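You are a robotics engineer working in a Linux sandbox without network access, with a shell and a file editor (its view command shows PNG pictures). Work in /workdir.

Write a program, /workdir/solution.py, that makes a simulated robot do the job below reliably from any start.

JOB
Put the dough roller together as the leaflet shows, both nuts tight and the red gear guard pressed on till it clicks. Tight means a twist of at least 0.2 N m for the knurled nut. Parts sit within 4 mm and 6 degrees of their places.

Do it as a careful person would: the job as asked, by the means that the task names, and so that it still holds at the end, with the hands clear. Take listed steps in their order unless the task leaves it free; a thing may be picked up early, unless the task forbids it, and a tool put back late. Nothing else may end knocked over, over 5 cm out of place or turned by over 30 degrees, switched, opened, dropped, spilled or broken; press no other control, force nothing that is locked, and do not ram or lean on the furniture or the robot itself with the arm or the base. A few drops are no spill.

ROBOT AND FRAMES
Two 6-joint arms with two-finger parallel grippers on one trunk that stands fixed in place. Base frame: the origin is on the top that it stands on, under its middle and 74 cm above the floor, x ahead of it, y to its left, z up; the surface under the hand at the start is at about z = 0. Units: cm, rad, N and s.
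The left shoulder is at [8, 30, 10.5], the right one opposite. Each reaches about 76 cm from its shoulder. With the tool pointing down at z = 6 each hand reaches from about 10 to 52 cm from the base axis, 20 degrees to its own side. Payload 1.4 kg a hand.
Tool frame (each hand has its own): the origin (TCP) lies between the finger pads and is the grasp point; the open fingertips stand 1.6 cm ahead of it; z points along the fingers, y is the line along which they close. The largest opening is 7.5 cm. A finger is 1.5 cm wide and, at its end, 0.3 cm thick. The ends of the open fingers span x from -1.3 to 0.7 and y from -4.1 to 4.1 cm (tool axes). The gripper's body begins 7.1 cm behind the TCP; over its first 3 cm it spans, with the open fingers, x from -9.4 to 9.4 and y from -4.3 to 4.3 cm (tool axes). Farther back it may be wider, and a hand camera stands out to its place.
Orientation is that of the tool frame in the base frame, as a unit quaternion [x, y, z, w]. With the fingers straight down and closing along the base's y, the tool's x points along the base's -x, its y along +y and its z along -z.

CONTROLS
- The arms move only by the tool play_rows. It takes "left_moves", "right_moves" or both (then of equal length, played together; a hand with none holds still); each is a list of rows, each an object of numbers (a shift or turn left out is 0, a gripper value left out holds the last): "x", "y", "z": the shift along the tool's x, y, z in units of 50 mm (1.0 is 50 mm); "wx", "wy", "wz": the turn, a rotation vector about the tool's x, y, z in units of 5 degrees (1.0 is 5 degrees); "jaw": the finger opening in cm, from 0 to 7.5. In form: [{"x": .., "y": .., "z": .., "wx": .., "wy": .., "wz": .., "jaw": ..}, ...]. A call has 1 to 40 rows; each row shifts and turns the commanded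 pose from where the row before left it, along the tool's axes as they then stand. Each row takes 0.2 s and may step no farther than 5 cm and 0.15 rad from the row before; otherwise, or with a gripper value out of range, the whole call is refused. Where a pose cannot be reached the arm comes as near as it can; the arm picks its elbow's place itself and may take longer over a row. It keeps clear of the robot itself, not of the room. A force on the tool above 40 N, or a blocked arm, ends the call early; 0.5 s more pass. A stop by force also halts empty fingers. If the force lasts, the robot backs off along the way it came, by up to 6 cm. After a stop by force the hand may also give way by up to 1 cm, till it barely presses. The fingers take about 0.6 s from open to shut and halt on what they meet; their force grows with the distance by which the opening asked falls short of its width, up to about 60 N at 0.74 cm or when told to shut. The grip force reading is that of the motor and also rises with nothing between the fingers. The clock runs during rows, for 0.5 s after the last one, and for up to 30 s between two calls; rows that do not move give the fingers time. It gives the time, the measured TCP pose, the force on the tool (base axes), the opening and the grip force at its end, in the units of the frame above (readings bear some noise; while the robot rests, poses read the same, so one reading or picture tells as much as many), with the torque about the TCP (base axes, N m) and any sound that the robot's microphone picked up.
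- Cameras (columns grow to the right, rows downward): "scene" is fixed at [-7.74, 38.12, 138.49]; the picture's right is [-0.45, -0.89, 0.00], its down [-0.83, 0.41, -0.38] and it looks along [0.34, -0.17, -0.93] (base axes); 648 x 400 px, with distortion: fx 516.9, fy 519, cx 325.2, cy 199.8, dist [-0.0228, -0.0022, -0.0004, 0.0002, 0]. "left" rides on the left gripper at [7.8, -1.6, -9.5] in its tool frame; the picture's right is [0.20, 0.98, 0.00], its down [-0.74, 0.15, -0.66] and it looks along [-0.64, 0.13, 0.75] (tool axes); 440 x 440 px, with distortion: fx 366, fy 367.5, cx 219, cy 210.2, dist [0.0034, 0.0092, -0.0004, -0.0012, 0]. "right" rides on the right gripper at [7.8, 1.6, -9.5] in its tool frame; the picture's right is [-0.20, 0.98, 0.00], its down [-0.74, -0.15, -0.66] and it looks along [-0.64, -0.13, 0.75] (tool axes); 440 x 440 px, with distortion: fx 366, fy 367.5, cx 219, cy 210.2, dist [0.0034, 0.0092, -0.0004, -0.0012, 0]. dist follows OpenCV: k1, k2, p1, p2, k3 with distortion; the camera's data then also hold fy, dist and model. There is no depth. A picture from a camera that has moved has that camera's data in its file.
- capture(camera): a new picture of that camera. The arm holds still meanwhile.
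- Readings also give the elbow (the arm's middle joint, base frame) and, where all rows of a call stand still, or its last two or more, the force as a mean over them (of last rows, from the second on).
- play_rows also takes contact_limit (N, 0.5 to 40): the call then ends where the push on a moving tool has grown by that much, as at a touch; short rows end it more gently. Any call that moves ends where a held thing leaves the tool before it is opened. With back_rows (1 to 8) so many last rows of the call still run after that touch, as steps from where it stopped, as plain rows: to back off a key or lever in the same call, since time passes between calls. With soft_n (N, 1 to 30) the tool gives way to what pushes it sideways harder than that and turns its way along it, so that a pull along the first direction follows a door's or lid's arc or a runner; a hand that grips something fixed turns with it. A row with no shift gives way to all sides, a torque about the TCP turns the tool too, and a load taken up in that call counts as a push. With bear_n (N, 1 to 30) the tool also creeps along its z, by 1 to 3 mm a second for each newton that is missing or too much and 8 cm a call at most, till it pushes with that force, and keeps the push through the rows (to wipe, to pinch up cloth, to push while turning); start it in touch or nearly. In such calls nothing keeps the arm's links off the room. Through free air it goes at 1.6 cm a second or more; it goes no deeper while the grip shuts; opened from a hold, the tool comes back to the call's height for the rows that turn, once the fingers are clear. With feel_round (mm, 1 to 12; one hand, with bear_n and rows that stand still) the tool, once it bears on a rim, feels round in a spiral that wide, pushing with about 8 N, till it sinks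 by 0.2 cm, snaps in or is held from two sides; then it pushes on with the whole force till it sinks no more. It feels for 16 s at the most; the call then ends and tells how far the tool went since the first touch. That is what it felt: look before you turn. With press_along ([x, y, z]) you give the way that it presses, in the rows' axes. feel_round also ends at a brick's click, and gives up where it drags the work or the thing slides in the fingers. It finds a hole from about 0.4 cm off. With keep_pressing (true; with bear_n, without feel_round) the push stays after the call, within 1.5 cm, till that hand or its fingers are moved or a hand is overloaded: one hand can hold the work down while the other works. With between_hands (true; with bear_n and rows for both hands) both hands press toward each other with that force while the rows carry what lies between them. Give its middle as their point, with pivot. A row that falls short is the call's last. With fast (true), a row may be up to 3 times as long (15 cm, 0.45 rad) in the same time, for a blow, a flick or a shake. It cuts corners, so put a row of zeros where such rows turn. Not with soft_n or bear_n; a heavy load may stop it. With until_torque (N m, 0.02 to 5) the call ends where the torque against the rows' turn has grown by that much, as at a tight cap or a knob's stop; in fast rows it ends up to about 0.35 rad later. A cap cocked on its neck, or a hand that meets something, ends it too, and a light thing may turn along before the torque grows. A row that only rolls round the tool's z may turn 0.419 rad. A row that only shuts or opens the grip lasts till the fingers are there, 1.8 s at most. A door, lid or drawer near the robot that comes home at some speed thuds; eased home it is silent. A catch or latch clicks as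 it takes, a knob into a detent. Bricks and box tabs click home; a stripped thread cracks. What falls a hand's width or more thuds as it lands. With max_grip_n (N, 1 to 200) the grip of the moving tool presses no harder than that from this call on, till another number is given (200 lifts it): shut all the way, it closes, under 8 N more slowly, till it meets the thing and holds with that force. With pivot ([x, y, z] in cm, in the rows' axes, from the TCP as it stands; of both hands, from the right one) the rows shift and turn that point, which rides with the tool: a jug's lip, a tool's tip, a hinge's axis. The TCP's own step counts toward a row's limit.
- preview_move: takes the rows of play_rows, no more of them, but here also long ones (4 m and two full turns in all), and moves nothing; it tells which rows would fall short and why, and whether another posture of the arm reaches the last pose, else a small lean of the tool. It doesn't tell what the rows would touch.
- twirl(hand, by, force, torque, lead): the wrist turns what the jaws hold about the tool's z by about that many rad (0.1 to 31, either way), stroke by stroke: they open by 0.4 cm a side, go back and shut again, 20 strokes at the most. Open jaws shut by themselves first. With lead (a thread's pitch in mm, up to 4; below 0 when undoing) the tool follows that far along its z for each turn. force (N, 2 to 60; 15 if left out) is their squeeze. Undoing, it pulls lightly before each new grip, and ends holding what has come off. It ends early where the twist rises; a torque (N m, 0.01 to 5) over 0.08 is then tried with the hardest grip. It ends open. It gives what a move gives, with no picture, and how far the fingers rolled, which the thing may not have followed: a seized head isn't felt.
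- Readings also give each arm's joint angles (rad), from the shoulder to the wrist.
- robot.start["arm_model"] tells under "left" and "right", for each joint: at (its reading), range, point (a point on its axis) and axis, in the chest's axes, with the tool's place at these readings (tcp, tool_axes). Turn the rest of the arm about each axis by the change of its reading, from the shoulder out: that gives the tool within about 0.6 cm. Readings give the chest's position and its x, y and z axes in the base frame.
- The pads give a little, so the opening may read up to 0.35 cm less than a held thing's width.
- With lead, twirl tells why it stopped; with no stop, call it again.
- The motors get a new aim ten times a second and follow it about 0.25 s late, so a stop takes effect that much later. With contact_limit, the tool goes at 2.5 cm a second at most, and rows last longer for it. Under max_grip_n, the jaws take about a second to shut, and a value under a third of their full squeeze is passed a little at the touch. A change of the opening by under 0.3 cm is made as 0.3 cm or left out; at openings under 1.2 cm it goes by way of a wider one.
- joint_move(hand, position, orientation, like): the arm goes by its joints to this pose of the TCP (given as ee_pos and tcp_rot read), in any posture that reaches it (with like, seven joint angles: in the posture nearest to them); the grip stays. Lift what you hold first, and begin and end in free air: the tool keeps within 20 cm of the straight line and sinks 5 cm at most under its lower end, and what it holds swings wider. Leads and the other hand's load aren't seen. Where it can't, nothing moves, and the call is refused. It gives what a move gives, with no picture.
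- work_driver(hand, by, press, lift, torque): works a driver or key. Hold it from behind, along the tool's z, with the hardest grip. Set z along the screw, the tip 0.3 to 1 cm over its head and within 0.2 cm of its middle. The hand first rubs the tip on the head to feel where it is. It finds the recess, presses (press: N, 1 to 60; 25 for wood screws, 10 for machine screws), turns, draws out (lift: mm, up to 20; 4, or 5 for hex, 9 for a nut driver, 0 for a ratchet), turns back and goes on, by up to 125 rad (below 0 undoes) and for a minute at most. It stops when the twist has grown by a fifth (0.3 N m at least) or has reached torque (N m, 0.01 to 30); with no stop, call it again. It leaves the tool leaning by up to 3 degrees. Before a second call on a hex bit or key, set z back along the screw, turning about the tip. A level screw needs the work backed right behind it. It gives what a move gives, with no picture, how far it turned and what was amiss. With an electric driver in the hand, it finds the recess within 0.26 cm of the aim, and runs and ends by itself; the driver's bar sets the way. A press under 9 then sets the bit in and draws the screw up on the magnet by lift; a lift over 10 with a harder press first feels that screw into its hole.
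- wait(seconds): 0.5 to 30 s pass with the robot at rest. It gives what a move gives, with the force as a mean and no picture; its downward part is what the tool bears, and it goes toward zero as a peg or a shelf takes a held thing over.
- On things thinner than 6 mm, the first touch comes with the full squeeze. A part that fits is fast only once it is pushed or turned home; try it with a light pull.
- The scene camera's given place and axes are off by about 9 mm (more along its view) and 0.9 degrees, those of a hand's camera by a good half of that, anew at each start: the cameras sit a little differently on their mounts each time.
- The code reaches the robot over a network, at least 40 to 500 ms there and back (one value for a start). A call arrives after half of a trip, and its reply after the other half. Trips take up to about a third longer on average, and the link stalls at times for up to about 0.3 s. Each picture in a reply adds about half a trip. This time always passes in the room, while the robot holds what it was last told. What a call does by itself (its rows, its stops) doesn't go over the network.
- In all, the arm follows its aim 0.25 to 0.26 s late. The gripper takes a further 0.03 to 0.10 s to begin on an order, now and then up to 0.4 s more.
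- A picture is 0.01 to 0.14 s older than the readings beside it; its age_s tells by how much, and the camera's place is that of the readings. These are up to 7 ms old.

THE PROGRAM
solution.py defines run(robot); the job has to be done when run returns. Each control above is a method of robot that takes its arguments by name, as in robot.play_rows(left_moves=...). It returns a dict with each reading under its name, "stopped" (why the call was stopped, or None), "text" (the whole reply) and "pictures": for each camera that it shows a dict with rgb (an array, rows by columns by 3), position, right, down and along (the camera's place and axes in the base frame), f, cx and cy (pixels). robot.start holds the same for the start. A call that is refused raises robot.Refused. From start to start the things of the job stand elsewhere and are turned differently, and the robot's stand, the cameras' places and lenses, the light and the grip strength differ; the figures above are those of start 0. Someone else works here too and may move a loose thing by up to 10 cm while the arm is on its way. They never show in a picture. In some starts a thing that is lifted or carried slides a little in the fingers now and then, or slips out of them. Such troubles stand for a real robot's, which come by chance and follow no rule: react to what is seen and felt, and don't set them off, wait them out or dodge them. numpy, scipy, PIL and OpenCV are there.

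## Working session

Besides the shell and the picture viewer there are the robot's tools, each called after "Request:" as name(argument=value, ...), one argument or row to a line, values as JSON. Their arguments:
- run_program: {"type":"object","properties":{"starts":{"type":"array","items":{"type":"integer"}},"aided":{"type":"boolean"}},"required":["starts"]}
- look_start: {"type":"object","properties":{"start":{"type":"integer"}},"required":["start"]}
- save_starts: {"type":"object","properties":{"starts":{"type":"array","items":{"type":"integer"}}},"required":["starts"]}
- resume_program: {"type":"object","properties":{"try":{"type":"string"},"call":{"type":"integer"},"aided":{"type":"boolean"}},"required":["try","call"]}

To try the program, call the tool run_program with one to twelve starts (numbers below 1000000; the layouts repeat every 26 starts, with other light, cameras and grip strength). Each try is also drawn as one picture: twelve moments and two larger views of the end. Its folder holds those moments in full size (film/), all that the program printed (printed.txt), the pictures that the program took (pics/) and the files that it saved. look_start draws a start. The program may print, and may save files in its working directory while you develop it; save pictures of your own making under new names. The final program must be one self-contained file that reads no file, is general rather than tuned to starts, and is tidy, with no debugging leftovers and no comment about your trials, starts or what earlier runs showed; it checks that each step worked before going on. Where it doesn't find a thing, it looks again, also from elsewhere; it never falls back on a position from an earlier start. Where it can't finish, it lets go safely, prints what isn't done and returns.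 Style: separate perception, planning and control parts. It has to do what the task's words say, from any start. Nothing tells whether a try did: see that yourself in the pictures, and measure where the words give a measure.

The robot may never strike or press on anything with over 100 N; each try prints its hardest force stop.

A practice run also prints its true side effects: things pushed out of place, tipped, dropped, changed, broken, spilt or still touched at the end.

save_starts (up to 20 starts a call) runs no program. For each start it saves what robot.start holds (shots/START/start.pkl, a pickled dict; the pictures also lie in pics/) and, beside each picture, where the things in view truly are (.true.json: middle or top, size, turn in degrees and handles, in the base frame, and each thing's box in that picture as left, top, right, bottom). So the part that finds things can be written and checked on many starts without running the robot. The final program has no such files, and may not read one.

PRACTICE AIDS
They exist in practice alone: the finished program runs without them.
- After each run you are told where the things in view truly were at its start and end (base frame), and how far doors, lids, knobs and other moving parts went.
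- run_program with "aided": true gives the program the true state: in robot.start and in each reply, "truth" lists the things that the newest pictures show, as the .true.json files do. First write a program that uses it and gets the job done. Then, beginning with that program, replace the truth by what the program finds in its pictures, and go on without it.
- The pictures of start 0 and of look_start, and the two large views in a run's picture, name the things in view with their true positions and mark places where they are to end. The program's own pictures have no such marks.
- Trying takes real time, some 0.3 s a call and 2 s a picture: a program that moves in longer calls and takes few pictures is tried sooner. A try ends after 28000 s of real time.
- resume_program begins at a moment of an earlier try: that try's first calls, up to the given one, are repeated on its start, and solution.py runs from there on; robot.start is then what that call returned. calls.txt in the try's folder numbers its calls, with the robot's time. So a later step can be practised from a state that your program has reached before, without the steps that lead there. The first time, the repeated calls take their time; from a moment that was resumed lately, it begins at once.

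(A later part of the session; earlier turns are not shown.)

```bash
cd /workdir && ls && wc -l src/*.py && cat mk.sh && ls dev
```

```text
dev
exp
mk.sh
old
pics
resume.txt
runs
shots
solution.py
src
start0
   246 src/a_geometry.py
   163 src/b_kinematics.py
   255 src/c_parts.py
   224 src/d_edges.py
   173 src/d_tints.py
    87 src/e_calibration.py
   109 src/f_world.py
   246 src/g_sight.py
   217 src/h_space.py
   261 src/i_grips.py
   205 src/j_arms.py
   157 src/k_scout.py
   219 src/l_handler.py
   137 src/m_job.py
  2699 total
#!/bin/sh
# mk.sh [final]: builds solution.py from src (with the dev spy unless "final")
cd /workdir
if [ "$1" = final ]; then cat src/*.py > solution.py; else cat src/*.py exp/aid.py > solution.py; fi
python -c "import solution" && wc -l solution.py
_b.py
_c.py
_e.py
_t.py
_z.py
base0.py
base1.py
c1.py
c2.py
c3.py
c4.py
c5.py
c6.py
contacts.py
e1.py
e2.py
e3.py
ed.py
fit0.py
g1.py
g2.py
h1.py
k1.py
k2.py
k3.py
k4.py
kin0.py
lg.sh
lib.py
m_finger.py
m_frame.py
m_parts.py
mont.py
n1.py
n2.py
n3.py
n4.py
partviews.pkl
plan.py
plan2.py
r1.py
reach.py
s1.py
s10.py
s11.py
s2.py
s3.py
s4.py
s5.py
s6.py
s7.py
s8.py
s9.py
scenes.pkl
sec.sh
sparse.py
st.py
sv.py
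t1.py
t2.py
t3.py
t4.py
t7.py
t8.py
t9.py
taps.py
zoom.py
```

```bash
cd /workdir && cat src/c_parts.py src/f_world.py src/i_grips.py
```

```text
# ======================================================================================
# The things on the table, and the leaflet's steps
# ======================================================================================

BOTH = (-1, 1)
UPRIGHT_X, UPRIGHT_TOP, STUD_Y, STUD_TOP, SLOT_FLOOR = 7.1, 11.19, -2.5, 13.8, 4.5
WING_TOP, PLATE_Y, PLATE_PIN_TOP, BASE_TOP, BLOCK_TOP = 7.39, 6.61, 8.6, 1.4, 2.8
NUT_WIDTH = 2.7
HALF_TURN = pose(R=rot_z(np.pi))


@dataclass(eq=False)
class Grip:
    """The tool's pose in a part's axes, the part's width there, and how much the grip is disliked."""
    pose: np.ndarray
    width: float
    cost: float


@dataclass(eq=False)
class Kind:
    """`twins` are the turns that leave it looking the same, `usual` the ways it is laid out, `rests` the ways it can lie
    on the bare table, and `behind` is what stands unseen behind it. `turning` holds the grips for setting it upright."""
    name: str
    shape: Shape
    count: int = 1
    twins: list = field(default_factory=lambda: [np.eye(4)])
    rests: list = field(default_factory=lambda: [np.eye(4)])
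    grips: list = field(default_factory=list)
    turning: list = field(default_factory=list)
    usual: list = None
    round_about: int = None
    behind: list = field(default_factory=list)

    def __post_init__(self):
        self.usual = self.usual or self.rests[:1]
        self.ways = self.usual + [rest for rest in self.rests if rest is not self.usual[0]]

    def is_upright(self, T):
        return not self.turning or max((T @ twin)[2, 2] for twin in self.twins) > 0.8

    def period(self, rest):
        """The least turn on the table after which it looks the same, when it lies in this way."""
        if self.round_about is not None and abs(rest[2, self.round_about]) > 0.99:
            return 1e-3
        return np.pi if self.round_about is None and len(self.twins) > 1 and abs(rest[2, 2]) > 0.999 else 2 * np.pi

    def lie_alike(self, T, other):
        shift, turn = distance(*(place @ pose(self.shape.middle) for place in (self.twin_nearest(T, other), other)))
        return shift < 2.0 and turn < 22 * DEG

    def twin_nearest(self, T, other):
        """The pose that looks like T and is turned most like the other pose."""
        if self.round_about is None:
            return max((T @ twin for twin in self.twins), key=lambda t: np.trace(t[:3, :3].T @ other[:3, :3]))
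        D = T[:3, :3].T @ other[:3, :3]
        i, j = (self.round_about + 1) % 3, (self.round_about + 2) % 3
        return T @ pose(R=turns(self.round_about, np.arctan2(D[j, i] - D[i, j], D[i, i] + D[j, j])))


def lying(shape, *rotations):
    return [pose((0, 0, -(shape.corners @ R.T)[:, 2].min()), R) for R in rotations]


def grips_at(tip, across, toward, width, cost=0.0, pitches=(0, 10, 20, 30, 40, 46, 51, -10, -20, -30, -36, -41)):
    """Grips that close along `across` with the fingertips at `tip`, pointing about along `toward`."""
    grips = []
    across, toward = np.array(across, float), np.array(toward, float)
    for s, pitch in itertools.product(BOTH, pitches):
        R = np.c_[np.cross(s * across, toward), s * across, toward] @ rot_y(-pitch * DEG)
        point = np.array(tip) - toward * 0.5 * abs(np.sin(pitch * DEG))
        grips.append(Grip(pose(point - R @ [0.13, 0, FINGERTIP], R), width, cost + (pitch / 20) ** 2 + (pitch < 0) * 0.3))
    return grips


def grips_round(point, across, toward, width, angles=(37.5, 52.5)):
    """Grips that close along `across` with the pads on a point, at these angles from `toward` and its quarter turns."""
    return [Grip(pose(point, np.c_[np.cross(s * across, toward), s * across, toward] @ rot_y((a + quarter) * DEG))
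                 @ pose((0, 0, 0.6 - FINGERTIP)), width, 0.8) for s in BOTH for a in angles for quarter in range(0, 360, 90)]


X, Y, Z = np.eye(3)
ON_SIDE, ON_FACE, UPSIDE_DOWN = rot_x(np.pi / 2), rot_y(np.pi / 2), rot_x(np.pi)


def frame_kind():
    solids = [box((-9.89, 12.39), (-8.39, 8.39), (0.16, 1.38), 'blue'), box((9.0, 11.04), (-2.15, 2.15), (1.38, BLOCK_TOP), 'red')]
    for x in (-UPRIGHT_X, UPRIGHT_X):
        xs = (x - 0.776, x + 0.776)
        solids += [box(xs, (-3.565, 3.565), (1.38, 4.48), 'blue'),
                   rod((x, STUD_Y), 0.26, 2, UPRIGHT_TOP, STUD_TOP, 'steel', sides=12),
                   rod((x, -STUD_Y), 0.26, 2, UPRIGHT_TOP, 12.2, 'steel', sides=12)]
        for s in BOTH:
            wing = [(s * 3.565, 4.07), (s * 3.565, WING_TOP), (s * 8.775, WING_TOP), (s * 8.775, 6.7)]
            solids += [box(xs, (s * 1.338, s * 3.565), (4.48, UPRIGHT_TOP), 'blue'), prism(wing, 0, *xs, 'blue'),
                       rod((x, s * PLATE_Y), 0.26, 2, WING_TOP, PLATE_PIN_TOP, 'steel', sides=12)]
    label = ring([(-5.04, -8.03), (5.04, -8.03), (5.04, -6.0), (-5.04, -6.0)], 2, 1.38)
    return Kind('frame', Shape(solids, [label], 0.25))


def bearing_kind(name, height, paint, tips):
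    floor, solids = height - 1.44, []
    for xs, half in (((-1.2, -0.89), 1.79), ((-0.89, 0.89), 1.23), ((0.89, 1.2), 1.79)):
        solids.append(box(xs, (-half, half), (0.04, floor), paint))
        for s in BOTH:
            outline = [(0.675, floor), (half, floor), (half, height - 0.03), (0.855, height - 0.03), (0.675, height - 0.36)]
            solids.append(prism(np.array(outline) * [s, 1], 0, *xs, paint))
    shape = Shape(solids, spacing=0.1)
    grips = [grip for y, z, cost in tips for grip in grips_at((0, y, z), X, -Z, 2.4, cost)]
    grips += [grip for x in (-1.05, 1.05) for grip in grips_at((x, 0, tips[0][1]), Y, -Z, 3.6, 2.0)]
    turning = grips_round((0, 0, min(height / 2, floor - 0.1)), X, -Z, 2.4) + grips_round(shape.middle, Y, -Z, 3.6)
    return Kind(name, shape, 2, [np.eye(4), HALF_TURN], lying(shape, np.eye(3), ON_SIDE, ON_FACE, UPSIDE_DOWN), grips, turning)


def roll_kind(name, wheel):
    solids = [rod((0, 0), 2.0, 0, -5.58, 5.58, 'steel', sides=32), rod((0, 0), 2.2, 0, 9.4, 10.4, 'white'),
              rod((0, 0), 0.6, 0, -11.7 if wheel else -8.6, 9.4, 'steel', sides=16)]
    solids += [rod((0, 0), 2.0, 0, s * 5.58, s * 5.78, 'steel', 1.8, sides=32) for s in BOTH]
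    if wheel:
        solids.append(rod((0, 0), 3.92, 0, -12.75, -11.7, 'black', sides=32))
    grips = [grip for x in (0, -1.2, 1.2, -2.4, 2.4) for grip in grips_at((x, 0, -1.0), Y, -Z, 4.0, 0.25 * x * x)]
    twins = [pose(R=rot_x(a * DEG)) for a in (0, 15, -15, 30, -30, 45, -45)]
    shape = Shape(solids)
    return Kind(name, shape, 1, twins, lying(shape, rot_y((4.4 if wheel else -0.7) * DEG)), grips, usual=[pose((0, 0, 4.6))], round_about=0)


def cap_kind():
    holes = [ring(circle((0, s * STUD_Y), 0.378, 16), 2, z) for s in BOTH for z in (0, 1.2)]
    shape = Shape([box((-0.89, 0.89), (-3.785, 3.785), (0, 1.2), 'steel')], holes, 0.1)
    grips = [grip for y, cost in ((STUD_Y, 0), (-STUD_Y, 0.5)) for grip in grips_at((0, y, 0.2), X, -Z, 1.8, cost)]
    turning = grips_round((0, 2.9, 0.6), X, -Z, 1.8) + grips_round((0, 3.1, 0.6), Z, X, 1.2)
    twins = [turn @ flip for turn in (np.eye(4), HALF_TURN) for flip in (np.eye(4), pose((0, 0, 1.2), UPSIDE_DOWN))]
    return Kind('cap', shape, 2, twins, lying(shape, np.eye(3), ON_FACE, ON_SIDE), grips, turning)


def nut_kind():
    solids = [rod((0, 0), 0.75, 2, 0, 0.62, 'brass'), rod((0, 0), 1.394, 2, 0.62, 1.57, 'brass', sides=32),
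              rod((0, 0), 0.837, 2, 1.69, 1.7, 'steel')]
    shape = Shape(solids, [ring(circle((0, 0), 0.327), 2, z) for z in (0, 1.7)], 0.08)
    twins = [pose(R=rot_z(a * DEG)) for a in range(0, 360, 20)]
    rests = lying(shape, np.eye(3), UPSIDE_DOWN, ON_FACE, rot_y(45 * DEG))
    grips = grips_at((0, 0, 0.35), Y, -Z, NUT_WIDTH)[:12] + grips_at((0, 0, 0.75), Y, -Z, NUT_WIDTH, 1.0, (47, 52))[:2]
    return Kind('nut', shape, 2, twins, rests, grips, grips_round((0, 0, 1.05), Y, -Z, NUT_WIDTH)[:8], round_about=2)


def guard_kind():
    shape = Shape([box((0.99, 1.23), (-2.77, 2.77), (0, 11.88), 'red'), box((-1.23, 1.23), (-2.77, 2.77), (11.64, 11.88), 'red')]
                  + [box((-1.23, 1.23), (s * 2.53, s * 2.77), (0, 11.88), 'red') for s in BOTH])
    grips = [grip for x, z, cost in ((0.2, 9.6, 0), (0.6, 10.4, 0.5), (0.2, 8.0, 0.5), (0.9, 10.8, 1.2), (0.7, 8.8, 0.8), (-0.3, 10.4, 0.8))
             for grip in grips_at((x, 0, z), Y, -Z, 5.6, cost, range(-70, 50, 10))]
    grips += [grip for s in BOTH for grip in grips_at((0, s * 1.9, 10.9), X, -Z, 2.5, 2.0, range(-30, 70, 10))]
    turning = [grip for z in (1.8, 6.0, 10.0) for grip in grips_round((0.2, 0, z), Y, -Z, 5.6, range(0, 90, 15))]
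    turning += [grip for s in BOTH for grip in grips_round((0, s * 2.3, 11.2), X, -Z, 2.5, range(0, 90, 15))]
    rests = lying(shape, np.eye(3), ON_FACE, ON_FACE.T, ON_SIDE, ON_SIDE.T, UPSIDE_DOWN)
    return Kind('guard', shape, 1, rests=rests, grips=grips, turning=turning)


def plate_kind():
    holes = [ring(circle((s * UPRIGHT_X, 0), 0.39, 16), 2, 0.48) for s in BOTH]
    shape = Shape([box((-8, 8), (-2.5, 2.5), (0.02, 0.48), 'white')]
                  + [box((s * 5.41, s * 5.78), (-2.5, 2.5), (0.48, 1.68), 'white') for s in BOTH], holes)
    grips = [grip for x in (0, -1.5, 1.5) for grip in grips_at((x, 0, 0.04), Y, -Z, 5.0, 0.6 + 0.3 * x * x)]
    grips += [grip for s in BOTH for y in (0, -1.0, 1.0, -2.0, 2.0)
              for grip in grips_at((s * 5.6, y, 0.68), X, -Z, 0.4, 0.3 * y * y, (0, 10, 20, 27, 32, 36, 40, -10, -20))]
    usual = lying(shape, np.eye(3), rot_x(15 * DEG), rot_y(7 * DEG)) + [pose(1.2 * UP)]
    return Kind('plate', shape, 2, [np.eye(4), HALF_TURN], usual[:1], grips, usual=usual)


def roll_rest_kind():
    solids = [box((-8.5, 8.5), (-6, 6), (0, 0.4), 'brown')]
    for x, y in itertools.product((-6.9, 6.9), (-4.5, 4.5)):
        solids.append(box((x - 0.5, x + 0.5), (y - 1.2, y + 1.2), (0.4, 4.0), 'brown'))
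        solids += [box((x - 0.5, x + 0.5), (y + s * 0.7, y + s * 1.2), (4.0, 4.8), 'brown') for s in BOTH]
    return Kind('roll rest', Shape(solids, spacing=0.3), twins=[np.eye(4), HALF_TURN])


def plate_rest_kind():
    solids = [box((s * 3.5, s * 4.5), (-7.2, 7.2), (0, 1.2), 'brown') for s in BOTH] + [box((-3.5, 3.5), (-0.5, 0.5), (0, 0.8), 'brown')]
    return Kind('plate rest', Shape(solids, spacing=0.3), twins=[np.eye(4), HALF_TURN])


def leaflet_kind():
    sheet = prism([(0, 0), (0.6, 0), (13.6, 26.5), (13, 26.7)], 0, -21, 21, 'steel')
    prop = prism([(8, 15), (19.5, 0), (8, 0)], 0, -19, 19, 'steel')
    return Kind('leaflet', Shape([sheet], spacing=0.6), behind=[prop, box((-150, 150), (19, 40), (0, 150), 'wall')])


FRAME, CAP, NUT, GUARD, PLATE = frame_kind(), cap_kind(), nut_kind(), guard_kind(), plate_kind()
SHORT_BEARING = bearing_kind('short bearing', 2.4, 'brass', [(0, 0.22, 0), (1.2, 0.9, 1.0), (-1.2, 0.9, 1.0), (1.5, 0.9, 2.0), (-1.5, 0.9, 2.0)])
TALL_BEARING = bearing_kind('tall bearing', 4.2, 'black', [(0, 1.7, 0)])
PLAIN_ROLL, WHEEL_ROLL = roll_kind('plain roll', False), roll_kind('handwheel roll', True)
ROLL_REST, PLATE_REST, LEAFLET = roll_rest_kind(), plate_rest_kind(), leaflet_kind()
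ROLLING_PIN = Kind('rolling pin', Shape([rod((0, 2.75), 2.75, 0, -13, 13, 'wood'), rod((0, 2.75), 1.3, 0, -21, 21, 'wood')], spacing=0.5),
                   twins=[np.eye(4), HALF_TURN])
BY_SIZE = [[LEAFLET], [FRAME], [WHEEL_ROLL, PLAIN_ROLL, PLATE], [GUARD], [ROLL_REST], [PLATE_REST], [ROLLING_PIN],
           [CAP, TALL_BEARING, SHORT_BEARING, NUT]]


@dataclass(eq=False)
class Step:
    """A part's place in the frame's axes. `way` holds the shifts from that place, in their order, through which the
    part comes to it; at the last one it is still free. `catch` is how far above its place a thread or clip stops it."""
    kind: Kind
    seat: np.ndarray
    way: list
    catch: float = 0.0

    @property
    def legs(self):
        return list(zip(self.way, self.way[1:] + [np.r_[self.way[-1][:2], self.catch]]))


def straight_down(kind, x, y, z, *levels, catch=0.0):
    return Step(kind, pose((x, y, z)), [UP * (level - z) for level in levels], catch)


# The steps in the leaflet's order; those within one list may come in either order.
ENDS = (-UPRIGHT_X, UPRIGHT_X)
STAGES = [
    [straight_down(SHORT_BEARING, x, 0, SLOT_FLOOR, UPRIGHT_TOP + 0.45) for x in ENDS],
    [straight_down(PLAIN_ROLL, 0, 0, SLOT_FLOOR + 1.56, UPRIGHT_TOP + 1.2, SLOT_FLOOR + 4.6)],
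    [straight_down(TALL_BEARING, x, 0, SLOT_FLOOR + 2.4, UPRIGHT_TOP + 0.45) for x in ENDS],
    [straight_down(WHEEL_ROLL, 0, 0, SLOT_FLOOR + 5.76, UPRIGHT_TOP + 1.9)],
    [straight_down(CAP, x, 0, UPRIGHT_TOP, STUD_TOP + 0.4) for x in ENDS],
    [straight_down(NUT, x, STUD_Y, UPRIGHT_TOP + 1.2, STUD_TOP + 0.4, catch=0.6) for x in ENDS],
    [Step(GUARD, pose((10.15, 0, BASE_TOP)), [np.array([2.0, 0, 2.3]), np.array([0.35, 0, 2.3])], catch=0.6)],
    [straight_down(PLATE, 0, s * PLATE_Y, WING_TOP + 0.2, PLATE_PIN_TOP + 0.7) for s in BOTH]]


@dataclass(eq=False)
class Thing:
    """Something on the table. `exact` tells that a hand's camera has measured it since it last moved."""
    kind: Kind
    pose: np.ndarray
    exact: bool = False

    @property
    def middle(self):
        return apply(self.pose, self.kind.shape.middle)

    @property
    def lowest(self):
        return apply(self.pose, self.kind.shape.corners)[:, 2].min()

    @property
    def extent(self):
        """The corners of the box around it."""
        return apply(self.pose, list(itertools.product(*zip(self.kind.shape.low, self.kind.shape.high))))

    @property
    def bulk(self):
        """The solids to keep clear of."""
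        return [solid.moved(self.pose) for solid in self.kind.shape.solids + self.kind.behind]


# ======================================================================================
# What is known
# ======================================================================================

class Setback(Exception):
    """Something did not work out; the job takes stock and tries again in another way."""


class Lost(Setback):
    """A part is no longer where it was; the job takes stock and goes after it."""


@dataclass(eq=False)
class Hold:
    """A thing between the fingers, and its pose in the tool's axes. `bias` is by how much it seems to be off a place on
    the frame when it is truly there."""
    thing: Thing
    pose: np.ndarray
    width: float
    bias: np.ndarray = field(default_factory=lambda: np.zeros(3))


class World:
    """What is known about the robot and the things around it. `seated` tells which thing each step has put on the frame,
    `slack` how far those that are not yet fast stand above their seats, `strayed` where a part of a kind was lost,
    and `spots` where the bare table is within reach."""

    def __init__(self):
        self.calibration = Calibration()
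        self.things, self.seated, self.slack, self.strayed = [], {}, {}, {}
        self.postures, self.openings, self.holds = {}, {}, dict.fromkeys(SIDES)
        self.outline, self.spots, self.setbacks = None, None, 0

    def dice(self, seed=0):
        """Random numbers for planning, which come out differently after each setback."""
< truncated lines 293-359 >
...       self.frame.pose = self.calibration.frame
            for step, thing in self.seated.items():
                thing.pose = self.seat(step)
        for side, hold in self.holds.items():
            if hold:
                hold.thing.pose = self.tool(side) @ hold.pose


# ======================================================================================
# Planning: grips, and stops on the table where no single grip will do
# ======================================================================================

APPROACH = 3.2
TIGHT_GAP, EASY_GAP = 0.8, 1.8


def backed_off(T, distance=APPROACH):
    """The tool drawn back upward, along the faces of the fingers."""
    return shifted(T, distance * unit(UP - T[2, 1] * T[:3, 1]))


def opened(width, gap):
    return min(FULL_OPENING, width + gap)


@functools.lru_cache(20)
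def turning_grips(kind):
    """Those of a kind's turning grips in which it stays clear of the palm and the camera."""
    return [grip for grip in kind.turning if all(
        kind.shape.depth(apply(grip.pose, hand_skin(side, round(opened(grip.width, EASY_GAP), 1), 0.9))).min() > 0.3 for side in SIDES)]


@dataclass(eq=False)
class Hop:
    """One carry of a thing, toward a step's seat or to it: the thing's pose before and after, as the grip takes it,
    and the cost of all the carries that it needs."""
    thing: Thing
    step: Step
    side: str
    grip: Grip
    start: np.ndarray
    goal: np.ndarray
    final: bool
    cost: float


class GripPlanner:
    """Finds the cheapest chain of carries that brings a thing to a step's seat. The places of a chain are where the
    thing is, its seat, and stops on the table. Each has a pose in which the thing is taken and one in which it is left;
    they differ where it is left aslant, to settle by itself."""

    START, SEAT = 0, 1
    TAKE, LEAVE = 0, 1
    HOP_COST, DEAD_END = 2.5, 100.0

    def __init__(self, world, thing, step, dislike=lambda side, grip: 0, must_stop=False):
        self.world, self.thing, self.step, self.kind = world, thing, step, thing.kind
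        to_come = world.due_before(self.kind)
        self.must_stop = must_stop or bool(to_come)
        self.upright = self.kind.is_upright(thing.pose)
        self.grips = [(side, grip) for side in SIDES for grip in self.kind.grips + ([] if self.upright else turning_grips(self.kind))]
        self.grips += [(side, Grip(inv(hold.pose), hold.width, 0.0)) for side, hold in world.holds.items() if hold and hold.thing is thing]
        self.dislike = np.array([self.HOP_COST + grip.cost + dislike(side, grip) for side, grip in self.grips])
        self.now = self.surroundings()
        self.later = self.surroundings(to_come=to_come) if to_come else self.now
        self.twins, self.checked = np.array(self.kind.twins), set()
        self.seat_way = [world.frame.pose[:3, :3] @ shift for shift in step.way]
        self.places = np.array([[thing.pose] * 2, [world.frame.pose @ step.seat] * 2])
        self.costs = np.full((2, 2, len(self.grips), len(self.twins)), np.inf)
        self.costs[self.SEAT, self.LEAVE] = self.reach_costs(self.places[1:, 0], self.seat_way)[0]
        if world.is_held(thing):
            self.costs[self.START, self.TAKE, -1, 0] = 0
            self.checked.add((self.START, self.TAKE, len(self.grips) - 1, 0))
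        else:
            self.costs[self.START, self.TAKE] = self.reach_costs(self.places[:1, 0], [APPROACH * UP], min(0, thing.lowest))[0]

    def surroundings(self, without=(), to_come=()):
        return {side: Surroundings(self.world, side, [self.thing, *without], True, to_come) for side in SIDES}

    def reach_costs(self, poses, way, floor=0.0):
        """For each of the thing's poses, each grip and each twin, how awkward it is for the arm; infinite if impossible."""
        tools = poses[:, None, None] @ (self.twins[None] @ np.array([grip.pose for _, grip in self.grips])[:, None])
        costs = np.full(tools.shape[:3], np.inf)
        for side in SIDES:
            out = np.linalg.norm(tools[..., :2, 3] - shoulder(side)[:2], axis=-1)
            likely = np.array([name == side for name, _ in self.grips])[:, None] & (tools[..., 2, 2] < 0.1) & (out < 72)
            T = tools[likely]
            low = [(T[:, 2, :3] @ points.T).min(-1) + T[:, 2, 3] - floor for points in (hand_outline(side), fingers(3.0).corners)]
            likely[likely] = (low[0] > 0.3) & (low[1] > -0.3)
            T = tools[likely]
            along = [(T, SLIGHT_LEAN / 2)] + [(pose(shift) @ T, SLIGHT_LEAN) for shift in way]
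            room, leaning = (np.min([self.world.leeway(side, postures_near(self.world, side, poses, share * lean))
                                     for poses, lean in along], 0) for share in (0, 1))
            cost = np.interp(room, (-0.05, 0.02, 0.07, 0.2), (5.0, 2.5, 0.6, 0)) + 2 * T[:, 2, 1] ** 2
            costs[likely] = np.where(leaning > LEAST_LEEWAY, cost + (np.maximum(0, np.abs(out[likely] - 30) - 10) / 20) ** 2, np.inf)
        return costs

    def room(self, around, place, action, index, twin):
        """How much room the hand has to spare when it takes or leaves the thing at a place, and the cost of its being little."""
        side, grip = self.grips[index]
        T = self.places[place, action] @ self.twins[twin] @ grip.pose
        tools = [T, backed_off(T, APPROACH / 2), backed_off(T)]
        if place == self.SEAT:
            tools = [T] + [shifted(T, share * shift) for shift in self.seat_way for share in (0.5, 1)]
        postures, opening = postures_near(self.world, side, np.array(tools)), opened(grip.width, TIGHT_GAP)
        own = around[side].own_gaps(postures, opening).min() if self.world.leeway(side, postures).min() > 0 else -np.inf
        if own < -0.9:
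            return own, np.inf
        room = around[side].thing_gaps(postures, opening, 0.35, loaded=False, floor=-np.inf).min() - (0.08 if place == self.SEAT else 0.15)
        cost = 4 * max(0, 1.2 - own, 1.2 - 3 * own)
        if place == self.SEAT:
            return min(own, room), np.inf if room < -0.2 else cost + (6 - 20 * room) * (room < 0)
        return min(own, room), np.inf if room < 0 else cost + 4 * max(0, 0.4 - room)

    def room_to_take(self, around, enough):
        """The most room that any grip has where the thing lies, up to what is enough."""
        best, costs = -np.inf, self.costs[self.START, self.TAKE] + self.dislike[:, None]
        for flat in np.argsort(costs, None)[:np.isfinite(costs).sum()]:
            best = max(best, self.room(around, self.START, self.TAKE, *np.unravel_index(flat, costs.shape))[0])
            if best >= enough:
                return enough
        return best

    def add_stops(self, count):
        """Adds free places on the table at which the thing can be put down and gripped anew."""
        random, shape, spots = self.world.dice(len(self.places)), self.kind.shape, self.world.spots
        rests = self.kind.rests[:1] if self.upright else self.kind.rests[:1] * 3 + self.kind.rests
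        slants = [np.eye(3)] + ([] if self.upright or shape.radius > 5 else [turn(s * 15 * DEG) for turn in (rot_x, rot_y) for s in BOTH])
        pairs = np.array([[rest] + lying(shape, slant @ rest[:3, :3]) for rest in rests for slant in slants])
        off_robot = np.min([np.linalg.norm((spots - foot)[:, :2], axis=1) for foot in (*map(shoulder, SIDES), 0)], 0)
        spots = spots[(depth_within(self.world.outline, spots) > shape.radius + 5) & (off_robot > shape.radius + 14)]
        stops = np.array([flat_pose(*spot[:2], random.uniform(-np.pi, np.pi)) @ pairs[random.integers(len(pairs))]
                          for spot in spots[random.integers(len(spots), size=4 * count)]])
        stops = stops[self.later['left'].space.gaps(placed(part_skin(self.kind, 1.5), stops[:, 0])) >= 2.5][:count]
        if len(stops):
            take = self.reach_costs(stops[:, self.TAKE], [APPROACH * UP])
            leave = self.reach_costs(stops[:, self.LEAVE], [APPROACH * UP]) if len(slants) > 1 else take
            way = sum(np.linalg.norm(stops[:, 0, :2, 3] - end[:2, 3], axis=1) for end in self.places[:2, 0]) / 100
            self.places = np.vstack([self.places, stops])
            self.costs = np.vstack([self.costs, np.stack([take, leave + way[:, None, None]], 1)])

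    def cheapest(self, costs):
        """The cheapest chain, clear or not, as its cost and its carries (grip, from place, to place). One that does
        not get to the seat costs DEAD_END more."""
        take, leave = costs[:, self.TAKE] + self.dislike, costs[:, self.LEAVE]
        onward = [self.DEAD_END * (np.arange(len(take)) != self.SEAT)]
        for _ in range(3):
            onward.append(np.minimum(onward[-1], (take + (leave + onward[-1][:, None]).min(0)).min(1)))
        place, total, chain = self.START, None, []
        for ahead in onward[::-1]:
            options = take[place] + leave + ahead[:, None]
            if self.must_stop and not chain:
                options[self.SEAT] = np.inf
            to, index = np.unravel_index(options.argmin(), options.shape)
            chain.append((index, place, to))
            place, total = to, total or options.min()
            if to == self.SEAT or total >= self.DEAD_END:
                break
        return total, chain

    def first_hop(self):
        """The first carry of the cheapest chain for which the hand has room throughout."""
        least = self.costs.min(-1)
        while True:
            total, chain = self.cheapest(least)
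            if not np.isfinite(total):
                return None
            uses = [(place, action, index, self.costs[place, action, index].argmin())
                    for index, *places in chain for action, place in enumerate(places)]
            for use in uses:
                extra = 0 if use in self.checked else self.room(self.now if use[0] == self.START else self.later, *use)[1]
                self.checked.add(use)
                if extra:
                    self.costs[use] += extra
                    least[use[:3]] = self.costs[use[:3]].min()
                    break
            else:
                start, goal = (self.places[place, action] @ self.twins[twin] for place, action, _, twin in uses[:2])
                return Hop(self.thing, self.step, *self.grips[uses[0][2]], start, goal, uses[1][0] == self.SEAT, total)


def best_hop(planners):
    """The best first carry that any of the planners finds, looking for stops on the table only if they are needed."""
    for count, good_enough in ((0, 2 * GripPlanner.HOP_COST + 0.8), (200, 12.0), (600, np.inf)):
        for planner in planners if count else ():
            planner.add_stops(count)
        hop = min(filter(None, (planner.first_hop() for planner in planners)), key=lambda hop: hop.cost, default=None)
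        if hop and hop.cost < good_enough:
            break
    return hop


def about_to_be_shut_in(world):
    """A loose part that can be gripped now, but hardly once the parts that come before it are on the frame."""
    for thing in world.loose():
        if np.linalg.norm(thing.middle - world.frame.middle) < 30 and world.due_before(thing.kind):
            planner = GripPlanner(world, thing, world.open_steps(thing.kind)[0])
            later = planner.room_to_take(planner.later, 0.4)
            if later < 0.4 and planner.room_to_take(planner.now, 0.6) > max(0, later + 0.1):
                return thing
    return None


def crowding(world, thing):
    """A loose part that leaves the hand no room to grip the thing."""
    planner = GripPlanner(world, thing, world.open_steps(thing.kind)[0])
    near = [other for other in world.loose() if other is not thing and np.linalg.norm(other.middle - thing.middle) < 20]
    near.sort(key=lambda other: np.linalg.norm(other.middle - thing.middle))
    return next((other for other in near if planner.room_to_take(planner.surroundings([other]), 0.1) > 0), None)


def has_room(world, side, T, without=()):
    """Whether the hand, as far open as it now is, can be at the tool pose T."""
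    gap = Surroundings(world, side, without, alone=True).space.gaps(apply(T, hand_skin(side, round(world.openings[side], 1), 0.35)))
    return gap > -0.3 and world.leeway(side, postures_near(world, side, T[None], 2 * SLIGHT_LEAN))[0] > 0


def widest_opening(world, side, thing, T, width):
    """How far the fingers may be open on their way down to the tool pose T."""
    postures = postures_near(world, side, np.array([T, backed_off(T, APPROACH / 2)]))
    around = Surroundings(world, side, [thing], alone=True)
    for gap in (EASY_GAP, (EASY_GAP + TIGHT_GAP) / 2):
        if world.leeway(side, postures).min() > 0 and around.gaps(postures, opened(width, gap), 0.35, floor=-1).min() > 0.3 \
                and around.own_gaps(postures, opened(width, gap)).min() > 1:
            return opened(width, gap)
    return opened(width, TIGHT_GAP)


def lifted_gaps(thing, others, heights):
    """How far a thing stays from others when it is lifted by each of the heights."""
    poses = [shifted(thing.pose, UP * height) for height in heights]
    return Space([other.bulk for other in others if other is not thing]).gaps(placed(part_skin(thing.kind, 0.5), poses))


def lying_on(world, thing):
    """A loose part that would come along or fall if the thing were lifted."""
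    return next((other for other in world.loose() if lifted_gaps(thing, [other], np.arange(0.7, 4, 0.3)).min() < -0.12), None)


def lift_to_clear(world, thing):
    """How far a thing has to be lifted straight up to be free of the frame and all else."""
    heights = np.arange(APPROACH - 0.3, 10)
    return heights[(lifted_gaps(thing, world.things, heights) > 0.35).argmax()]


def circling(world, side, nut, T, place):
    """The tool's poses round a nut's axis, clockwise from T, and at which of them the arm can be."""
    tools = np.array([turned(T, place, a) for a in np.arange(60) * -6 * DEG])
    postures = world.calibration.posture(side, tools)
    fine = world.leeway(side, postures) > 0.04
    if fine.any():
        around = Surroundings(world, side, [nut], alone=True)
        opening = opened(NUT_WIDTH, TIGHT_GAP)
        fine[fine] = (around.gaps(postures[fine], opening, 0.5, loaded=False) > 0.15) & (around.own_gaps(postures[fine], opening) > 0.8)
    return tools, fine


def longest_stroke(world, side, nut):
    """The tool's poses, counted from the nut's place, for the longest clockwise stroke that a grip allows."""
    best, best_score, place = [], -np.inf, nut.pose[:3, 3]
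    for grip in NUT.grips:
        tools, fine = circling(world, side, nut, pose(place) @ grip.pose, place)
        for first in np.flatnonzero(fine & ~np.roll(fine, 1)):
            count = np.roll(fine, -first).argmin()
            if count - 2 * grip.cost > best_score:
                best, best_score = pose(-place) @ np.roll(tools, -first, 0)[:count], count - 2 * grip.cost
    return best
```

```bash
cd /workdir && sed -n 25,110p src/f_world.py; cat src/k_scout.py
```

```text
class World:
    """What is known about the robot and the things around it. `seated` tells which thing each step has put on the frame,
    `slack` how far those that are not yet fast stand above their seats, `strayed` where a part of a kind was lost,
    and `spots` where the bare table is within reach."""

    def __init__(self):
        self.calibration = Calibration()
        self.things, self.seated, self.slack, self.strayed = [], {}, {}, {}
        self.postures, self.openings, self.holds = {}, {}, dict.fromkeys(SIDES)
        self.outline, self.spots, self.setbacks = None, None, 0

    def dice(self, seed=0):
        """Random numbers for planning, which come out differently after each setback."""
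        return np.random.default_rng([seed, self.setbacks])

    @property
    def frame(self):
        return next((thing for thing in self.things if thing.kind is FRAME), None)

    def tool(self, side):
        return self.calibration.true_tool(side, self.postures[side])

    def leeway(self, side, postures):
        """The leeway of joints that read like this, whether their stops are met as they read or as they truly stand."""
        return np.minimum(leeway(postures), leeway(postures + self.calibration.errors[side][:6]) + 0.03)

    def seat(self, step):
        return shifted(self.frame.pose @ step.seat, UP * self.slack.get(step, 0))

    def is_done(self, step):
        return step in self.seated and step not in self.slack

    def open_steps(self, kind):
        return [step for stage in STAGES for step in stage if step.kind is kind and step not in self.seated]

    def due_before(self, kind):
        """The parts that are yet to go on the frame before those of a kind do, as they will sit there."""
        earlier = itertools.takewhile(lambda stage: stage[0].kind is not kind, STAGES)
        return [Thing(step.kind, self.seat(step)) for stage in earlier for step in stage if step not in self.seated]

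    def is_held(self, thing):
        return any(hold and hold.thing is thing for hold in self.holds.values())

    def loose(self, kind=None):
        """The things of a kind, or the parts of any kind, that are not yet on the frame."""
        return [thing for thing in self.things
                if (thing.kind is kind if kind else thing.kind.grips) and thing not in self.seated.values()]

    def missing(self):
        return [kind for group in BY_SIZE for kind in group for _ in range(kind.count - sum(t.kind is kind for t in self.things))]

    def add(self, kind, T):
        self.things.append(Thing(kind, T))
        if kind is FRAME:
            self.calibration.start_over(T)
            self.refresh()

    def set_in(self, step, thing):
        self.seated[step] = thing
        if step.kind is NUT:
            self.slack[step] = step.catch

    def unseat(self, step):
        self.slack.pop(step, None)
        return self.seated.pop(step)

    def lose(self, thing):
        self.things.remove(thing)
        self.strayed[thing.kind] = thing.middle

    def drop(self, side):
        """Takes it that the held thing has fallen straight down, until a picture tells better."""
        thing, self.holds[side] = self.holds[side].thing, None
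        thing.pose, thing.exact = shifted(thing.pose, -UP * thing.lowest), False
        self.strayed[thing.kind] = thing.middle

    def refresh(self):
        """Lets the frame follow the calibration, the seated parts the frame and the held ones their hands."""
        if self.frame:
            self.frame.pose = self.calibration.frame
            for step, thing in self.seated.items():
                thing.pose = self.seat(step)
        for side, hold in self.holds.items():
            if hold:
                hold.thing.pose = self.tool(side) @ hold.pose


# ======================================================================================
# Control: looking for things
# ======================================================================================

SURVEY_ANGLES = (65 * DEG, 20 * DEG, 105 * DEG)


def sits(step, off):
    """Whether a part with this pose in its seat's axes is in its place. A nut may be anywhere on its stud, and for
    the guard its click is the finer proof."""
    corners, scale = step.kind.shape.corners, 2.5 if step.kind is GUARD else 1
    moved = apply(off, corners) - corners - UP * np.clip(off[2, 3], 0, STUD_TOP - step.seat[2, 3]) * (step.kind is NUT)
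    return np.linalg.norm(moved.mean(0)) < 0.45 * scale and np.linalg.norm(moved, axis=1).max() < 0.75 * scale


class Scout:
    """Moves the arms so that the cameras show what is needed. One arm works at a time, while the other is parked."""

    def __init__(self, world, arms, sight):
        self.world, self.arms, self.sight, self.overview = world, arms, sight, sight.overview
        self.working, self.searched = None, collections.defaultdict(collections.Counter)

    def stand_back(self, outward=SURVEY_ANGLES[0]):
        for side in sorted(SIDES, key=lambda side: side != self.working):
            self.arms.park(side, outward)

    def take_stock(self):
        self.sight.overlook()
        self.overview.take_stock()

    def survey(self):
        """Finds what is on the table, moving the arms out of the fixed camera's way."""
        self.overview.take_stock()
        for side in SIDES:
            self.arms.rise(side, max(0, 20 - self.world.tool(side)[2, 3]))
        for angle in SURVEY_ANGLES:
            self.stand_back(angle)
            self.world.things.clear()
            self.take_stock()
            if not any(kind.grips or kind is FRAME for kind in self.world.missing()):
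                break

    def view(self, points, sides, used=(), near=None):
        """Brings the camera of one of these arms to where it shows some points, away from the postures used before.
        Returns that arm's side, or None."""
        world, least = self.world, max(19, 1.3 * np.linalg.norm(np.ptp(points, axis=0)))
        options = [(side, least + np.array(more)) for side in sides for more in ((0, 10), (10, 25))] + [(side, (45, 75)) for side in sides]
        for side, ranges in options:
            close_to = near if near is not None and side == sides[0] else world.postures[side]
            posture = viewpoint(world, side, self.sight.mounts[side], points, ranges, used, close_to)
            if posture is not None and side != self.working:
                self.take_over(side)
                return self.view(points, [side], used, close_to)
            if posture is not None:
                self.arms.park(other_side(side))
                self.arms.travel(side, posture, FULL_OPENING)
                return side
        return None

    def views(self, points, sides, count, near=None):
        """Goes to one view of some points after the other, and yields the side of the arm that has it."""
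        used = []
        while len(used) < count and (side := self.view(points, sides, used, near)):
            used.append(self.world.postures[side])
            yield side

    def nearer_first(self, point):
        return sorted(SIDES, key=lambda side: np.linalg.norm(point - shoulder(side)))

    def take_over(self, side):
        """Lets an arm work. The first time, and when the frame may have moved, it looks at the frame from a few places."""
        self.arms.park(other_side(side))
        self.working, frame, calibration = side, self.world.frame, self.world.calibration
        for _ in self.views(frame.middle[None], [side], 7) if frame and not calibration.is_sound(side) else ():
            self.sight.frame_in(self.sight.look(side))
            if calibration.is_sound(side):
                break

    def inspect(self, thing, hop):
        """Measures a loose part closely, from near the grip that is planned, until a view bears out what was thought before."""
        side, seen, faced = hop.side if hop else self.nearer_first(thing.middle)[0], [], False
        self.take_over(side)
        near = eased(self.world, side, backed_off(hop.start @ hop.grip.pose, 7)) if hop else None
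        for count, viewer in enumerate(self.views(thing.extent, [side, other_side(side)], 5 if thing.kind is GUARD else 3, near)):
            T, plain = self.sight.recognise_around(viewer, thing)
            if T is not None:
                seen.append(thing.pose)
                thing.pose, thing.exact, faced = T, True, faced or plain
            if T is not None and faced and any(thing.kind.lie_alike(T, earlier) for earlier in seen) or count and not seen:
                break
        if not seen:
            self.overview.refuted.append(thing)
            self.overview.forget(thing)
            self.world.lose(thing)
            raise Lost('the %s is not where it was' % thing.kind.name)

    def confirm(self, side, step):
        """Checks that the part that has just been let go sits in its place."""
        thing, seen = self.world.seated[step], None
        for _ in itertools.chain([side], self.views(thing.extent, [side], 2)):
            off = self.sight.off_seat(side, step, thing)
            if off is not None:
                if sits(step, off):
                    return
                seen = off
        self.world.unseat(step)
        if seen is None:
            self.world.lose(thing)
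            raise Lost('the %s is not to be seen on the frame' % thing.kind.name)
        thing.pose = self.world.seat(step) @ seen
        raise Setback('the %s does not sit in its place' % thing.kind.name)

    def find(self, kind):
        """Sees to it that a loose thing of this kind is known: by the fixed camera if it can, or else by the hands' cameras."""
        for angle in SURVEY_ANGLES:
            if not self.world.loose(kind):
                self.stand_back(angle)
                self.take_stock()
        if not self.world.loose(kind) and not self.hunt(kind):
            self.overview.refuted.clear()
            raise Setback('no %s is to be found' % kind.name)

    def found_seated(self, step):
        """Looks whether a part that has gone astray has ended up in its place after all."""
        world, thing = self.world, Thing(step.kind, self.world.seat(step))
        for side in self.views(thing.extent, self.nearer_first(thing.middle), 2):
            off = self.sight.off_seat(side, step, thing, 0.5)
            if off is not None:
                thing.pose = world.seat(step) @ off
                world.things.append(thing)
                if sits(step, off) and step.kind is not GUARD:
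                    world.set_in(step, thing)
                return True
        return False

    def hunt(self, kind):
        """Looks over the table with the hands' cameras: first where the fixed one cannot see, and where the part was lost."""
        world, spots = self.world, self.world.spots
        doubt = np.where(self.overview.shows(spots), 0.1, 1.0)
        if kind in world.strayed:
            near_frame = world.frame and np.linalg.norm((world.strayed[kind] - world.frame.middle)[:2]) < 14
            if near_frame and any(self.found_seated(step) for step in world.open_steps(kind)):
                return True
            doubt *= 1 + 20 * np.exp(-np.linalg.norm((spots - world.strayed[kind])[:, :2], axis=1) / 8)
        close, searched = cKDTree(spots).query_ball_point(spots, 7), self.searched[kind]
        for _ in range(8):
            left = doubt * 0.2 ** np.array([searched[tuple(spot)] for spot in spots])
            target = np.argmax([left[some].sum() for some in close])
            searched.update(map(tuple, spots[close[target]]))
            if side := self.view(spots[target][None], self.nearer_first(spots[target])):
                searched.update(map(tuple, spots[self.sight.search_with(side)]))
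                if world.loose(kind):
                    searched.clear()
                    return True
        return False
```

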